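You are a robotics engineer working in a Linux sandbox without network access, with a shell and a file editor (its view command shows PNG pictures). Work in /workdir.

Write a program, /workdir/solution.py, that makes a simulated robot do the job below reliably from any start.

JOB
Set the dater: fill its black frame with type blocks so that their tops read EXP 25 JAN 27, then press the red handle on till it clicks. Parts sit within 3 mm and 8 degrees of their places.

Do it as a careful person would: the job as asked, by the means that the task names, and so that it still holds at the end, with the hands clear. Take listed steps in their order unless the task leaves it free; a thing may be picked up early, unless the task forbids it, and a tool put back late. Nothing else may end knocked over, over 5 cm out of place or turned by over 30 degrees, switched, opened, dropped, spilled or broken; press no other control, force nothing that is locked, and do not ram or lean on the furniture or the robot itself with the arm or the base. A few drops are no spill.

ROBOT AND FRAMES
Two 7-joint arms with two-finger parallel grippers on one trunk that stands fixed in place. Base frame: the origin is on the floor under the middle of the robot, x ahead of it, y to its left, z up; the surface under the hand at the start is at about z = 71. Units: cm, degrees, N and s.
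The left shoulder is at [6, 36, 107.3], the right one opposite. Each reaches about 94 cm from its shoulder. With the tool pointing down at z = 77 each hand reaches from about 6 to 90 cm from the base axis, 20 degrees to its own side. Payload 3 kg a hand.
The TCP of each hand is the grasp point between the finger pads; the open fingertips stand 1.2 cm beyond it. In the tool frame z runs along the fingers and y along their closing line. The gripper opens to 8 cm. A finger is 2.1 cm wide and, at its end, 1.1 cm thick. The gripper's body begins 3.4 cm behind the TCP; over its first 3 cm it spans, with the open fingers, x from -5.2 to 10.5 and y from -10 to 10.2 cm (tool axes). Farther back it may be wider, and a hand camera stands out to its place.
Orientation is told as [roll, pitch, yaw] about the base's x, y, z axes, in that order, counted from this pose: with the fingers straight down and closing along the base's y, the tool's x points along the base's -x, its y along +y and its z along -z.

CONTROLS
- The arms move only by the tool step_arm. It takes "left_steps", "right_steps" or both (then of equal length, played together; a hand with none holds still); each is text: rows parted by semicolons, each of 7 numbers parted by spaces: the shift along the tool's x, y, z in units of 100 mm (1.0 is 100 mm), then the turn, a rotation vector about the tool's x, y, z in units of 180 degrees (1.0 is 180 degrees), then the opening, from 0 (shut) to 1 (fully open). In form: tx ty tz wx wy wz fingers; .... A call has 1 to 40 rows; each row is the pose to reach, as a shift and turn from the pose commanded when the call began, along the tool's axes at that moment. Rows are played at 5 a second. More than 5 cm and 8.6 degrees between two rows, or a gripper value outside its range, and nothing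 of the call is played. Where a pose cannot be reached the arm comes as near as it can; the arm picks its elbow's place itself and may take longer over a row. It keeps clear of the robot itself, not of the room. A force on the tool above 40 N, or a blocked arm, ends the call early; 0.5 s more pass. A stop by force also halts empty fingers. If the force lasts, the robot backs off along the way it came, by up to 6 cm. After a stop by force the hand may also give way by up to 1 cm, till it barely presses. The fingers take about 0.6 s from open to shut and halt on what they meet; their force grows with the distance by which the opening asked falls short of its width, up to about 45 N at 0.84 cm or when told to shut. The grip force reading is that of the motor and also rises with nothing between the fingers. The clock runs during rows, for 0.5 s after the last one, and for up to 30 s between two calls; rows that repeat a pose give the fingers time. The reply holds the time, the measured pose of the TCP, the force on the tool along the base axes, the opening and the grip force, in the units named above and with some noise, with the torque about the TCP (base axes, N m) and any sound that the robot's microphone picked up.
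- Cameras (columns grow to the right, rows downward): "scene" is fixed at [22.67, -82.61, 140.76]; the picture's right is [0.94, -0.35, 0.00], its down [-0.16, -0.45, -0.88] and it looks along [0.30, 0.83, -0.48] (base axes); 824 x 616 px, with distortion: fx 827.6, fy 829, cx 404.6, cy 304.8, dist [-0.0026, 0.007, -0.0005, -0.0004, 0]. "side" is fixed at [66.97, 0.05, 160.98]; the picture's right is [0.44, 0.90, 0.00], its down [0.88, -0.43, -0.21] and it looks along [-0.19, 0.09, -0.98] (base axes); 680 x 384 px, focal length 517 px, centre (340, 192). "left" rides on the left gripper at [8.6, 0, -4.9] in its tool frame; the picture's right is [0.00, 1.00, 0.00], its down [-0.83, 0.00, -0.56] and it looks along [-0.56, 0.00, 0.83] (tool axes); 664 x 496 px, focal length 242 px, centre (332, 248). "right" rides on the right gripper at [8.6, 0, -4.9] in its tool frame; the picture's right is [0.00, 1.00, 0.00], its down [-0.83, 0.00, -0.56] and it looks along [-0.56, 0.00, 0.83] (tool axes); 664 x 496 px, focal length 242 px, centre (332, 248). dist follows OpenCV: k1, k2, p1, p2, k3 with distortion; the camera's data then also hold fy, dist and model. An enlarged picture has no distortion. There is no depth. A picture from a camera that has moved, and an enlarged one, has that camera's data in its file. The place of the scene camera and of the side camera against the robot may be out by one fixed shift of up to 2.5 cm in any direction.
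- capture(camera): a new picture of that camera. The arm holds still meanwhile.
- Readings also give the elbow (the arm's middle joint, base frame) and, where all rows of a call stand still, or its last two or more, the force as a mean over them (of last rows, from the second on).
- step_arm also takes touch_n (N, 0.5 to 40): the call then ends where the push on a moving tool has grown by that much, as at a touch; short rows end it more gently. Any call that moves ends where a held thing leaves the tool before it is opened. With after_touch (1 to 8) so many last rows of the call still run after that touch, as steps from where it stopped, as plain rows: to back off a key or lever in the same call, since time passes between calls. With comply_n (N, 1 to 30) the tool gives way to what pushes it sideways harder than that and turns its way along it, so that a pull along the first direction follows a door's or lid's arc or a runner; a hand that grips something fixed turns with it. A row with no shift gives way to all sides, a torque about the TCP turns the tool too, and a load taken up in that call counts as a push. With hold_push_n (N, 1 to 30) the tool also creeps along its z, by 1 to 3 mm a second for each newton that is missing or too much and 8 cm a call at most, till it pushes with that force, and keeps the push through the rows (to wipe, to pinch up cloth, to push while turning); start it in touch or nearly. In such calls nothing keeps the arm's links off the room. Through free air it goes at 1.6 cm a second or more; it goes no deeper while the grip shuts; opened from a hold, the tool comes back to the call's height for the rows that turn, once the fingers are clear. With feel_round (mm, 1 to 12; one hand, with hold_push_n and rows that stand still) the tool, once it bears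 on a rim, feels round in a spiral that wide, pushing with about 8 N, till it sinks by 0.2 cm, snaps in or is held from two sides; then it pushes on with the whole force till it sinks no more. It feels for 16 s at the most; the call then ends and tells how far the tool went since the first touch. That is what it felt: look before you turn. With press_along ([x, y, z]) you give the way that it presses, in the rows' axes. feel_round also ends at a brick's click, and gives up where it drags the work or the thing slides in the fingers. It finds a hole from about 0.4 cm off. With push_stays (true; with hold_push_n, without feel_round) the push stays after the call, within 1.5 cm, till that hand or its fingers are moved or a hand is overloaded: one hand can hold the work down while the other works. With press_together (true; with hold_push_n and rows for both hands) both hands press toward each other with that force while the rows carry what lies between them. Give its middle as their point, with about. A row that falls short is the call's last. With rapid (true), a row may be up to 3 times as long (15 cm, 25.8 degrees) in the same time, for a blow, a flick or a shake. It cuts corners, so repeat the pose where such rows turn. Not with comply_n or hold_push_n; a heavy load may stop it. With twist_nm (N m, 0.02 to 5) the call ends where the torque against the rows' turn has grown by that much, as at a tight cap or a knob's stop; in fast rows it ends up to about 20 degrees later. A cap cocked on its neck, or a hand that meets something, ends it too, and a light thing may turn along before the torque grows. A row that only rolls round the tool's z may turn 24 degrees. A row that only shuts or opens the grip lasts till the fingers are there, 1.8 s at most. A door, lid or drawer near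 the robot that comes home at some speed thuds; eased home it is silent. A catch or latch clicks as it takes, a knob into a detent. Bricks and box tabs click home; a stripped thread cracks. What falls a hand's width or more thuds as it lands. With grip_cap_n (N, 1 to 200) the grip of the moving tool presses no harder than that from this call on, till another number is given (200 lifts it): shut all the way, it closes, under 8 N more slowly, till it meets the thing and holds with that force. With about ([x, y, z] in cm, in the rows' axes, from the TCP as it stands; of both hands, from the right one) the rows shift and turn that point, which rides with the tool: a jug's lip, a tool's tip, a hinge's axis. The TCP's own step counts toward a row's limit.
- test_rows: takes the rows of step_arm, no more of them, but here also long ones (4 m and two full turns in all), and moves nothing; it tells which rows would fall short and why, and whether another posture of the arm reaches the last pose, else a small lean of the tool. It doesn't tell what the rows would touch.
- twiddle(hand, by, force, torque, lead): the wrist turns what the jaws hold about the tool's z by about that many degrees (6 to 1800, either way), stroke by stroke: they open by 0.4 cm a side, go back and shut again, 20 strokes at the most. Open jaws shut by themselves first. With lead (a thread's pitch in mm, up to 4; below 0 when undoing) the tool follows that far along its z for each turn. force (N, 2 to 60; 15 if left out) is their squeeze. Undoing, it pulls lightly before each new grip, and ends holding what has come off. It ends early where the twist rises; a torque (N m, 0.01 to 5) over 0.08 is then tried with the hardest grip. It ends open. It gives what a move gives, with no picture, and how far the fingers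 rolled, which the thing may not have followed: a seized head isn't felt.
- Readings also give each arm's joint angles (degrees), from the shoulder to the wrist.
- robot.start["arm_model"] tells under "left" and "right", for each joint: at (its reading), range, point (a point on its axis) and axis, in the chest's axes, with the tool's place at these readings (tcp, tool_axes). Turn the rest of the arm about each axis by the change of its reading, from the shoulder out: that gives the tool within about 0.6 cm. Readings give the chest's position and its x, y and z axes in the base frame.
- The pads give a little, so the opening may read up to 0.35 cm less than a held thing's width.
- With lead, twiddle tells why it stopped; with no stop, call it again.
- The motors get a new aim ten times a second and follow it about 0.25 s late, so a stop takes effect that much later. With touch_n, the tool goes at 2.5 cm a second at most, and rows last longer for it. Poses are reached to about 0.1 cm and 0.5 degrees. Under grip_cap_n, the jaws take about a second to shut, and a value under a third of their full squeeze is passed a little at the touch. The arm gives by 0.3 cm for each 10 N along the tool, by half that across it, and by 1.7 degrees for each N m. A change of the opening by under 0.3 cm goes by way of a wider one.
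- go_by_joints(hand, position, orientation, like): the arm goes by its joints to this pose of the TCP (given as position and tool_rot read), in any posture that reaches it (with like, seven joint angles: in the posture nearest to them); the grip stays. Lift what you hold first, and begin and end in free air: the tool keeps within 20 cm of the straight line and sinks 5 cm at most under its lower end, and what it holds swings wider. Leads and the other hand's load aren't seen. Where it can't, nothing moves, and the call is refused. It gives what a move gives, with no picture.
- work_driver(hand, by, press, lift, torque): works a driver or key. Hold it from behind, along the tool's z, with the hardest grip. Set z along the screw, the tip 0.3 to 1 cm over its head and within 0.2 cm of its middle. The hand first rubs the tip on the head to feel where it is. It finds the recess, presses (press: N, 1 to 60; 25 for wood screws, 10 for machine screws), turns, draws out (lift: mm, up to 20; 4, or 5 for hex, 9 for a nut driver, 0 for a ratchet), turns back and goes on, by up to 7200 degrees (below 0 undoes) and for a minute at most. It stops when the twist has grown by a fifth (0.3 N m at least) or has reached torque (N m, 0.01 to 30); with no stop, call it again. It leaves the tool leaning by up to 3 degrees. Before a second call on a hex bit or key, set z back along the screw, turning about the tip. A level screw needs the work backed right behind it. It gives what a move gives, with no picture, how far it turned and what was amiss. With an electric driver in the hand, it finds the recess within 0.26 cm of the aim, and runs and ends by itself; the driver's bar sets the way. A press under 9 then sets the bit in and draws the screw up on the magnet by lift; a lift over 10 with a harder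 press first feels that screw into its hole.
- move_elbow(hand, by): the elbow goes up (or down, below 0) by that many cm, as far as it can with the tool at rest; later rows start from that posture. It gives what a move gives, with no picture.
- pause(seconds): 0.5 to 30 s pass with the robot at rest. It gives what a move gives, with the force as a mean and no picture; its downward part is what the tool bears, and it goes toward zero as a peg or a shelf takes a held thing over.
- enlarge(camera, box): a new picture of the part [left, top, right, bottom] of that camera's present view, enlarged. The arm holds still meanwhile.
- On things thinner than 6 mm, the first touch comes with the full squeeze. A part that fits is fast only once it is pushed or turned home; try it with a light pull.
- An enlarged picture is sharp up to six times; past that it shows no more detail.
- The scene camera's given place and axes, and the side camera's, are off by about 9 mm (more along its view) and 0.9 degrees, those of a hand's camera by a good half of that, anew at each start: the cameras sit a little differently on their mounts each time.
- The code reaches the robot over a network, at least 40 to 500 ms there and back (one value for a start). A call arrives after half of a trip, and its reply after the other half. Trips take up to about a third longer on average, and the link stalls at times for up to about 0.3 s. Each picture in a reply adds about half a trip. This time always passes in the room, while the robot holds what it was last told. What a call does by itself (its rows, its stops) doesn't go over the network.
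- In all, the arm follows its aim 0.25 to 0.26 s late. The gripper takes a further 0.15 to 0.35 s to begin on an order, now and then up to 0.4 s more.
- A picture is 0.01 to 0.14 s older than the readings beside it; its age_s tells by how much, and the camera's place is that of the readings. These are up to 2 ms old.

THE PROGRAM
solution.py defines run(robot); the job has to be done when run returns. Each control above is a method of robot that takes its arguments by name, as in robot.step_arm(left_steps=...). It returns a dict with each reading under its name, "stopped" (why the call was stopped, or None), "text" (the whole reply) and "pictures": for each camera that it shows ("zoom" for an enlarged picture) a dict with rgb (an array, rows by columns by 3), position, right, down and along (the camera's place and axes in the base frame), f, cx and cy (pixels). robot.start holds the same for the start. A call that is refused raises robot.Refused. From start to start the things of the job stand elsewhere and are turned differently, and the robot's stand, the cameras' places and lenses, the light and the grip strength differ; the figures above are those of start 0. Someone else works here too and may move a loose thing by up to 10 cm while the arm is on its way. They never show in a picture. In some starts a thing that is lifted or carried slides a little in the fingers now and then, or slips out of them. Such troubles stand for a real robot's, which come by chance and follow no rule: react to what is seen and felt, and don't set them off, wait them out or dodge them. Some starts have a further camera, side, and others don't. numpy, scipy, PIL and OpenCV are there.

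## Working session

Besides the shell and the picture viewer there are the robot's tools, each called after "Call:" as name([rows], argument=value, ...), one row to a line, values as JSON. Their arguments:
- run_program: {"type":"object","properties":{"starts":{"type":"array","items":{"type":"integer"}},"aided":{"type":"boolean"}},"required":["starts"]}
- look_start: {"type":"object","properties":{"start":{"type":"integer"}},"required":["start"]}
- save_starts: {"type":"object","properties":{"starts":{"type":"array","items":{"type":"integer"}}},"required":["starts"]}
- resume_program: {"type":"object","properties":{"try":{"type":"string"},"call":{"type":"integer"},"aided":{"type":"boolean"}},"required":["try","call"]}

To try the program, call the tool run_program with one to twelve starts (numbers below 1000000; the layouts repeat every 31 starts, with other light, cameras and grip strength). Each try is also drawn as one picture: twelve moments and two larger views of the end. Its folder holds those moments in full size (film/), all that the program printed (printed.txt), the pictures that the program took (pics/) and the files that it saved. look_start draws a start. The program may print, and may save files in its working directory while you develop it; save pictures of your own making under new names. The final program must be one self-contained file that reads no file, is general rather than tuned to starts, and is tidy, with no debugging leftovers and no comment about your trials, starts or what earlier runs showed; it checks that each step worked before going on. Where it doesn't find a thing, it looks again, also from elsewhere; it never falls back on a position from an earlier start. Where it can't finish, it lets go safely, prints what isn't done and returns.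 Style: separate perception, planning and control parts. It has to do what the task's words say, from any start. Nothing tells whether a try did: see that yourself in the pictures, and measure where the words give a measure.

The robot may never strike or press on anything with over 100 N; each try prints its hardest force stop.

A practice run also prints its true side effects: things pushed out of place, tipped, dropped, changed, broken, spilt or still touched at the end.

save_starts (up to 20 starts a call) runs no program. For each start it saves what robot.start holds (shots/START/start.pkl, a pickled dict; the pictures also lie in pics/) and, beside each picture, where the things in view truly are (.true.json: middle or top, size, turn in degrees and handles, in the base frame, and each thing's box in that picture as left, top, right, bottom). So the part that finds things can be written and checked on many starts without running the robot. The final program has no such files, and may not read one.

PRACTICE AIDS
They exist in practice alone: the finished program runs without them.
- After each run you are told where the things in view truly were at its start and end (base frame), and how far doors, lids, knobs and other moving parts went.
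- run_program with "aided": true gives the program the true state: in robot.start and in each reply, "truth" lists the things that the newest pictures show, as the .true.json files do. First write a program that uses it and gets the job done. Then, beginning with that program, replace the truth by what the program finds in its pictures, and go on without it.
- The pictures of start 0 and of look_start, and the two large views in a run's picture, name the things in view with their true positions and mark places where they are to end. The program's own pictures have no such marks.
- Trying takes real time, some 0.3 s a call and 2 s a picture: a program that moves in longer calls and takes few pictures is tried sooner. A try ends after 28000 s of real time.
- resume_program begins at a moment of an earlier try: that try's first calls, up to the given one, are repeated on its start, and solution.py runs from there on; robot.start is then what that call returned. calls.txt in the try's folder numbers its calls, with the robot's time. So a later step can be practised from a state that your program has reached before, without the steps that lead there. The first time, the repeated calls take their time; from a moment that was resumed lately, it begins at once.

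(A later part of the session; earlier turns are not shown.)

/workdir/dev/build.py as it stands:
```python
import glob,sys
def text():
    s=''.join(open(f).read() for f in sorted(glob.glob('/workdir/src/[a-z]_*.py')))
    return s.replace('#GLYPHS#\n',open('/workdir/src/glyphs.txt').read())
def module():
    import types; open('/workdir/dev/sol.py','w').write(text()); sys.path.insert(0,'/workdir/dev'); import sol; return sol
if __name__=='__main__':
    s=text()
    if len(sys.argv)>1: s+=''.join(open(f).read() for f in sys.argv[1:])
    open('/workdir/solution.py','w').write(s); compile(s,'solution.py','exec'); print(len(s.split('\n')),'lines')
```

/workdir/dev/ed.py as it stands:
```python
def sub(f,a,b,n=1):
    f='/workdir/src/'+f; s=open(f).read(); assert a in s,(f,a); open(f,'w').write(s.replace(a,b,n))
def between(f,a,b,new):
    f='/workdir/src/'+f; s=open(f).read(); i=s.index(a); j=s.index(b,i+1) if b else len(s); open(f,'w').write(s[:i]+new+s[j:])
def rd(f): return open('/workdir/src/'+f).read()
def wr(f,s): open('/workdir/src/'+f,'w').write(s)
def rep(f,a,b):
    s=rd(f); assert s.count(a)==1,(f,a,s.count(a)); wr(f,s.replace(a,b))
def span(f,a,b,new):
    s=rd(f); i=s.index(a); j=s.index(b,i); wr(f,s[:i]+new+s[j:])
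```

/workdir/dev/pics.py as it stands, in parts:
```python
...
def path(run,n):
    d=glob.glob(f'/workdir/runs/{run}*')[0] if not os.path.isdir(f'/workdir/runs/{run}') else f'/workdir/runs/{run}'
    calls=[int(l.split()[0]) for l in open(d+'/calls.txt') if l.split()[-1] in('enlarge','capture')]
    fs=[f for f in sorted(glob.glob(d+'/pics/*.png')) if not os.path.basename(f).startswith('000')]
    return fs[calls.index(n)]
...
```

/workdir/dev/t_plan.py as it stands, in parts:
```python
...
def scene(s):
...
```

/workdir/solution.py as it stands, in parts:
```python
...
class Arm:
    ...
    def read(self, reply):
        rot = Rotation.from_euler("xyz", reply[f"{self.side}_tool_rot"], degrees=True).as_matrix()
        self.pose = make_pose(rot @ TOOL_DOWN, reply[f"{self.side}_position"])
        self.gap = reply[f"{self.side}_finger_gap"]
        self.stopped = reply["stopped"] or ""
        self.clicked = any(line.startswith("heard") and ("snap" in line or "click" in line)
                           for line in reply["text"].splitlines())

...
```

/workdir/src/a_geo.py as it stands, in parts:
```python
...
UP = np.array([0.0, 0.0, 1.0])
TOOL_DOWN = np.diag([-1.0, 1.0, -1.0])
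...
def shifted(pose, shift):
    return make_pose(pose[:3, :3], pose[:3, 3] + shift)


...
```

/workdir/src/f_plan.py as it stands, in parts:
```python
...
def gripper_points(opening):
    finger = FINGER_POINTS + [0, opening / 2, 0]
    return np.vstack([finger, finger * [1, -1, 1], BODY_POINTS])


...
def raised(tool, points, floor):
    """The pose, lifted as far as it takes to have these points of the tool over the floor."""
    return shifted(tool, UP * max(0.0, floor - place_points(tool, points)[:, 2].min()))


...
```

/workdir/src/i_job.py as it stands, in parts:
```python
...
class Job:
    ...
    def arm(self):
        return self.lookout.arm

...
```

```bash
cd /workdir && python3 dev/build.py && cat > dev/lint.py <<'EOF'
import ast,re,collections
s=open('/workdir/solution.py').read(); t=ast.parse(s)
for i,l in enumerate(s.split('\n'),1):
    if len(l)>100: print('long',i,len(l),l.strip()[:120])
    if l!=l.rstrip(): print('trailing',i)
used=collections.Counter()
for n in ast.walk(t):
    if isinstance(n,ast.Name) and isinstance(n.ctx,ast.Load): used[n.id]+=1
    if isinstance(n,ast.Attribute) and isinstance(n.ctx,ast.Load): used[n.attr]+=1
for n in ast.walk(t):
    names=[]
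    if isinstance(n,(ast.FunctionDef,ast.ClassDef)): names=[n.name]
    elif isinstance(n,(ast.Import,ast.ImportFrom)): names=[a.asname or a.name for a in n.names]
    elif isinstance(n,ast.Attribute) and isinstance(n.ctx,ast.Store): names=[n.attr]
    for x in names:
        if not used[x] and not x.startswith('__'): print('unused',x,n.lineno)
for n in t.body:
    if isinstance(n,ast.Assign):
        for m in ast.walk(n.targets[0]):
            if isinstance(m,ast.Name) and not used[m.id]: print('unused const',m.id)
for f in ast.walk(t):
    if isinstance(f,ast.FunctionDef):
        loads={n.id for n in ast.walk(f) if isinstance(n,ast.Name) and isinstance(n.ctx,ast.Load)}
        for n in ast.walk(f):
            if isinstance(n,ast.Name) and isinstance(n.ctx,ast.Store) and n.id not in loads and n.id!='_': print('unused local',f.name,n.id)
        for a in f.args.args:
            if a.arg not in loads and a.arg!='self': print('unused arg',f.name,a.arg)
import builtins
defined=set(dir(builtins))|{n.id for n in ast.walk(t) if isinstance(n,ast.Name) and isinstance(n.ctx,ast.Store)}|{n.name for n in ast.walk(t) if isinstance(n,(ast.FunctionDef,ast.ClassDef))}|{a.arg for a in ast.walk(t) if isinstance(a,ast.arg)}|{(a.asname or a.name) for n in ast.walk(t) if isinstance(n,(ast.Import,ast.ImportFrom)) for a in n.names}|{n.name for n in ast.walk(t) if isinstance(n,ast.ExceptHandler)}
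print('undefined',{n.id for n in ast.walk(t) if isinstance(n,ast.Name)}-defined)
EOF
python3 dev/lint.py; head -c 900 src/glyphs.txt
```

```text
2142 lines
long 1134 101 return cv2.getStructuringElement(cv2.MORPH_ELLIPSE, (2 * round(radius / self.CELL) + 1,) * 2)
long 1480 101 rots = Rotation.from_euler("ZYX", np.c_[yaw, -pitch, roll], degrees=True).as_matrix() @ TOOL_DOWN
long 2060 101 goal = raised(shifted(tool, -0.4 * UP), gripper_points(arm.gap), scene.frame[2, 3] + 0.1)
unused run 2134
undefined set()
GLYPHS = {
    "EXP": """
        -104,88 -105,87 -104,-48 -50,-48 -49,-47 -49,-23 -75,-23 -78,-20 -77,9 -75,11
        -52,11 -52,35 -77,36 -78,60 -76,63 -51,63 -51,88 / -39,88 -39,81 -28,22 -42,-48
        -17,-48 -16,-47 -8,-1 -6,0 2,-47 3,-48 15,-49 28,-48 28,-42 15,22 26,88 0,88
        -4,50 -6,45 -8,48 -14,87 -15,88 / 86,87 69,89 40,88 39,87 39,-47 40,-48 65,-48
        65,5 83,6 91,9 97,14 102,22 105,40 105,53 103,67 97,79 92,84 / 66,64 74,62 78,54
        77,35 74,32 70,30 66,30 65,31 65,61""",
    "2": """
        -15,89 -25,83 -32,73 -36,51 -36,35 -8,35 -7,36 -6,59 -4,62 -1,65 5,63 8,60 8,44
        6,34 -1,22 -24,-10 -31,-21 -35,-32 -36,-50 36,-51 37,-50 36,-25 0,-25 -1,-24
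        4,-15 28,17 34,28 38,45 38,59 35,70 28,81 18,88 8,91 -6,91""",
    "5": """
        -33,91 -34,90 -34,19 -32,17 -10,17 -5,28 0,29 3,27 7,20 7,-15 4,-23 1,-25 -4,-24
        -6,-22 -8,-17 -9,2 -36,3
```

```bash
cd /workdir && cat > /tmp/e5.py <<'EOF'
import sys; sys.path.insert(0,'/workdir/dev')
from ed import *
rep('f_plan.py','''        return cv2.getStructuringElement(cv2.MORPH_ELLIPSE, (2 * round(radius / self.CELL) + 1,) * 2)
''','''        across = 2 * round(radius / self.CELL) + 1
        return cv2.getStructuringElement(cv2.MORPH_ELLIPSE, (across, across))
''')
rep('f_plan.py','''    rots = Rotation.from_euler("ZYX", np.c_[yaw, -pitch, roll], degrees=True).as_matrix() @ TOOL_DOWN
''','''    rots = Rotation.from_euler("ZYX", np.c_[yaw, -pitch, roll], degrees=True).as_matrix()
    rots = rots @ TOOL_DOWN
''')
rep('i_job.py','''            goal = raised(shifted(tool, -0.4 * UP), gripper_points(arm.gap), scene.frame[2, 3] + 0.1)
''','''            rim = scene.frame[2, 3]
            goal = raised(shifted(tool, -0.4 * UP), gripper_points(arm.gap), rim + 0.1)
''')
EOF
python3 /tmp/e5.py && python3 dev/build.py && python3 dev/lint.py; cp -r src /workdir/dev/src_J
```

```text
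2145 lines
unused run 2137
undefined set()
```

Call:
run_program(starts=[93,94,95])

```text
start 93: the program ran to its end; ended at 292 s after 243 calls; force stops 0; side effects: none; picture: runs/030_start93/film.png
truly, at the start (base frame, cm): exp type block middle [54.8, -1.1, 72.9], turned -135.0 degrees; two type block middle [62.5, -5.2, 72.5], turned -114.0 degrees; five type block middle [57.2, 15.6, 72.5], turned -51.0 degrees; jan type block middle [74.8, 5.1, 72.5], turned -69.0 degrees; two type block middle [61.8, -11.3, 72.5], turned -4.0 degrees; seven type block middle [79.4, 10.1, 72.5], turned -134.0 degrees; dater handle middle [74.9, 15.1, 73.8], turned -151.0 degrees; kitchen scale tare button middle [65.0, -17.6, 72.9], slid to -0.0 (shut 0.0, open 0.2); three type block middle [51.1, -4.8, 72.9], turned -135.0 degrees; jun type block middle [58.9, 3.1, 72.9], turned -135.0 degrees; kitchen scale middle [75.0, -19.8, 71.9], turned -135.0 degrees; one type block middle [53.0, 5.7, 72.9], turned -135.0 degrees; dater frame middle [69.6, 21.6, 72.8], turned -135.0 degrees; order card middle [83.8, -8.1, 71.0], turned -47.0 degrees
truly, at the end (base frame, cm): exp type block middle [73.3, 25.2, 73.1], turned -135.0 degrees; two type block middle [71.6, 23.4, 73.1], turned -135.0 degrees; five type block middle [70.3, 22.2, 73.1], turned -135.0 degrees; jan type block middle [68.5, 20.4, 73.1], turned -135.0 degrees; two type block middle [66.8, 18.6, 73.1], turned -136.0 degrees; seven type block middle [65.5, 17.4, 73.1], turned -134.0 degrees; dater handle middle [69.6, 21.5, 76.3], turned -135.0 degrees; dater frame middle [69.6, 21.5, 72.8], turned -135.0 degrees; jun type block middle [58.9, 3.1, 72.9], turned -135.0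 degrees; marker cap middle [85.6, 7.8, 72.0], turned 134.0 degrees; black marker pen middle [82.0, 4.5, 71.9], turned 135.0 degrees; one type block middle [53.0, 5.7, 72.9], turned -135.0 degrees; three type block middle [51.1, -4.8, 72.9], turned -135.0 degrees; order card middle [83.8, -8.1, 71.0], turned -47.0 degrees; kitchen scale tare button middle [65.0, -17.6, 72.9], slid to -0.0 (shut 0.0, open 0.2)
truly, parts that move: kitchen scale tare button slides from 0 (shut) to 2 (open) mm: -0 at the start, -0 to -0 on the way, -0 at the end; top cabinet drawer slides from 0 (shut) to 455 (open) mm: 0 at the start, 0 to 0 on the way, 0 at the end; right front corner flap tab turns from 0 (shut) to 60 (open) degrees: 0 at the start, 0 to 0 on the way, 0 at the end; right front corner flap turns from 0 (shut) to 90 (open) degrees: 0 at the start, 0 to 0 on the way, 0 at the end
The dater reads EXP 25 JAN 27 and its handle is on.

start 94: the program ran to its end; ended at 405 s after 328 calls; force stops 0; side effects: none; picture: runs/030_start94/film.png
truly, at the start (base frame, cm): exp type block middle [84.5, 18.9, 72.5], turned 72.0 degrees; two type block middle [64.7, 5.5, 72.5], turned 74.0 degrees; five type block middle [51.9, -2.1, 72.5], turned 51.0 degrees; jan type block middle [73.8, -11.5, 72.5], turned 60.0 degrees; two type block middle [62.1, -18.6, 72.5], turned -62.0 degrees; seven type block middle [67.5, 1.5, 72.5], turned -163.0 degrees; dater handle middle [81.0, 6.7, 73.8], turned -130.0 degrees; kitchen scale tare button middle [68.5, -28.2, 72.9], slid to -0.0 (shut 0.0, open 0.2); three type block middle [54.6, -15.4, 72.9], turned -135.0 degrees; jun type block middle [62.4, -7.6, 72.9], turned -135.0 degrees; kitchen scale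 middle [78.5, -30.4, 71.9], turned -135.0 degrees; one type block middle [56.6, -4.9, 72.9], turned -135.0 degrees; dater frame middle [73.2, 11.0, 72.8], turned -135.0 degrees; order card middle [87.3, -18.7, 71.0], turned -47.0 degrees; black marker pen middle [85.6, -6.1, 71.9], turned 135.0 degrees; card offcut middle [94.8, -28.3, 71.0], turned -115.0 degrees
truly, at the end (base frame, cm): exp type block middle [76.9, 14.7, 73.1], turned -135.0 degrees; two type block middle [75.1, 12.9, 73.1], turned -135.0 degrees; five type block middle [73.9, 11.6, 73.1], turned -135.0 degrees; jan type block middle [72.0, 9.9, 73.1], turned -135.0 degrees; two type block middle [70.3, 8.1, 73.1], turned -135.0 degrees; seven type block middle [69.0, 6.8, 73.1], turned -135.0 degrees; dater handle middle [73.2, 11.0, 76.3], turned -135.0 degrees; dater frame middle [73.2, 11.0, 72.8], turned -135.0 degrees; jun type block middle [62.4, -7.6, 72.9], turned -135.0 degrees; marker cap middle [89.2, -2.8, 72.0], turned 134.0 degrees; black marker pen middle [85.6, -6.1, 71.9], turned 135.0 degrees; one type block middle [56.6, -4.9, 72.9], turned -135.0 degrees; three type block middle [54.6, -15.4, 72.9], turned -135.0 degrees; order card middle [87.3, -18.7, 71.0], turned -47.0 degrees; kitchen scale tare button middle [68.5, -28.2, 72.9], slid to -0.0 (shut 0.0, open 0.2)
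truly, parts that move: kitchen scale tare button slides from 0 (shut) to 2 (open) mm: -0 at the start, -0 to -0 on the way, -0 at the end; right front corner flap turns from 0 (shut) to 90 (open) degrees: 0 at the start, 0 to 0 on the way, 0 at the end; front wall turns from 0 (shut) to 90 (open) degrees: 0 at the start, 0 to 0 on the way, 0 at the end; right front corner flap tab turns from 0 (shut) to 60 (open) degrees: 0 at the start, 0 to 0 on the way, 0 at the end; right front corner flap turns from 0 (shut) to 90 (open) degrees: 0 at the start, 0 to 0 on the way, 0 at the end; right front corner flap turns from 0 (shut) to 90 (open) degrees: 0 at the start, 0 to 0 on the way, 0 at the end; top cabinet drawer slides from 0 (shut) to 455 (open) mm: 0 at the start, 0 to 0 on the way, 0 at the end
The dater reads EXP 25 JAN 27 and its handle is on.

start 95: the program ran to its end; ended at 473 s after 355 calls; force stops 0; side effects: none; picture: runs/030_start95/film.png
truly, at the start (base frame, cm): exp type block middle [67.8, -13.0, 72.5], turned -116.0 degrees; two type block middle [81.8, 5.2, 72.5], turned 35.0 degrees; five type block middle [63.4, 5.9, 72.5], turned 24.0 degrees; jan type block middle [89.1, 7.2, 72.5], turned 120.0 degrees; two type block middle [68.0, 1.6, 72.5], turned -71.0 degrees; seven type block middle [62.8, -15.1, 72.5], turned -80.0 degrees; dater handle middle [75.6, -3.3, 73.8], turned -139.0 degrees; three type block middle [54.6, -15.4, 72.9], turned -135.0 degrees; jun type block middle [62.4, -7.6, 72.9], turned -135.0 degrees; kitchen scale tare button middle [68.5, -28.2, 72.9], slid to -0.0 (shut 0.0, open 0.2); one type block middle [56.6, -4.9, 72.9], turned -135.0 degrees; kitchen scale middle [78.5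, -30.4, 71.9], turned -135.0 degrees; dater frame middle [73.2, 11.0, 72.8], turned -135.0 degrees; black marker pen middle [85.6, -6.1, 71.9], turned 135.0 degrees; order card middle [87.3, -18.7, 71.0], turned -47.0 degrees
truly, at the end (base frame, cm): exp type block middle [76.9, 14.7, 73.1], turned -135.0 degrees; two type block middle [75.1, 12.9, 73.1], turned -135.0 degrees; five type block middle [73.8, 11.6, 73.1], turned -135.0 degrees; jan type block middle [72.1, 9.9, 73.1], turned -135.0 degrees; two type block middle [70.3, 8.1, 73.1], turned -135.0 degrees; seven type block middle [69.1, 6.8, 73.1], turned -135.0 degrees; dater handle middle [73.2, 11.0, 76.3], turned -135.0 degrees; dater frame middle [73.2, 11.0, 72.8], turned -135.0 degrees; jun type block middle [62.4, -7.6, 72.9], turned -135.0 degrees; marker cap middle [89.2, -2.8, 72.0], turned 134.0 degrees; black marker pen middle [85.6, -6.1, 71.9], turned 135.0 degrees; one type block middle [56.6, -4.9, 72.9], turned -135.0 degrees; three type block middle [54.6, -15.4, 72.9], turned -135.0 degrees; order card middle [87.3, -18.7, 71.0], turned -47.0 degrees; kitchen scale tare button middle [68.5, -28.2, 72.9], slid to -0.0 (shut 0.0, open 0.2)
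truly, parts that move: kitchen scale tare button slides from 0 (shut) to 2 (open) mm: -0 at the start, -0 to -0 on the way, -0 at the end; top cabinet drawer slides from 0 (shut) to 455 (open) mm: 0 at the start, 0 to 0 on the way, 0 at the end; right front corner flap tab turns from 0 (shut) to 60 (open) degrees: 0 at the start, 0 to 0 on the way, 0 at the end; right front corner flap turns from 0 (shut) to 90 (open) degrees: 0 at the start, 0 to 0 on the way, 0 at the end
The dater reads EXP 25 JAN 27 and its handle is on.
```

```bash
cd /workdir && python3 dev/build.py dev/hooks.py; cat dev/brief.py
```

```text
2224 lines
import sys,glob,re
import numpy as np
for d in sorted(sum((glob.glob(f'/workdir/runs/{a}*') for a in sys.argv[1:]),[]),key=lambda d:(d.split('/')[-1][:3],int(d.split('start')[-1]))):
    L=open(d+'/log.txt').read().split('\n'); print('#####',d.split('/')[-1],L[-2][:60],'| feel',sum('feel_round' in l for l in L),'| missed',sum('glance' in l and 'MISSED' in l for l in L),'|',[l[7:22] for l in L if 'table' in l[:14]],[l.split()[4] for l in L if 'calibrated' in l])
    cur=''
    for i,l in enumerate(L):
        if '==' in l: cur=l.split('==')[1]
        big=False
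        m=re.search(r'moved \[(.*?)\] \[(.*?)\]',l)
        if m: big=np.abs(np.array(m[1].split(),float)).max()>.3 or np.abs(np.array(m[2].split(),float)).max()>3
        m=re.search(r'err\[(.*?)\]',l)
        if m and 'MISSED' not in l: big|=np.abs(np.array(m[1].split(),float)).max()>.25
        if '!!' in l or 'TEST' in l or 'STOPOVER' in l or ('hold' in l[:14] and 'MISSED' in l) or big or 'found#' in l or 'TRUE' in l or 'row False' in l or ('heard' in l and 'snap' not in l and 'True' not in l.split('heard')[1]) or 'Traceback' in l or 'Error' in l: print(cur.ljust(8),l[:190])
```

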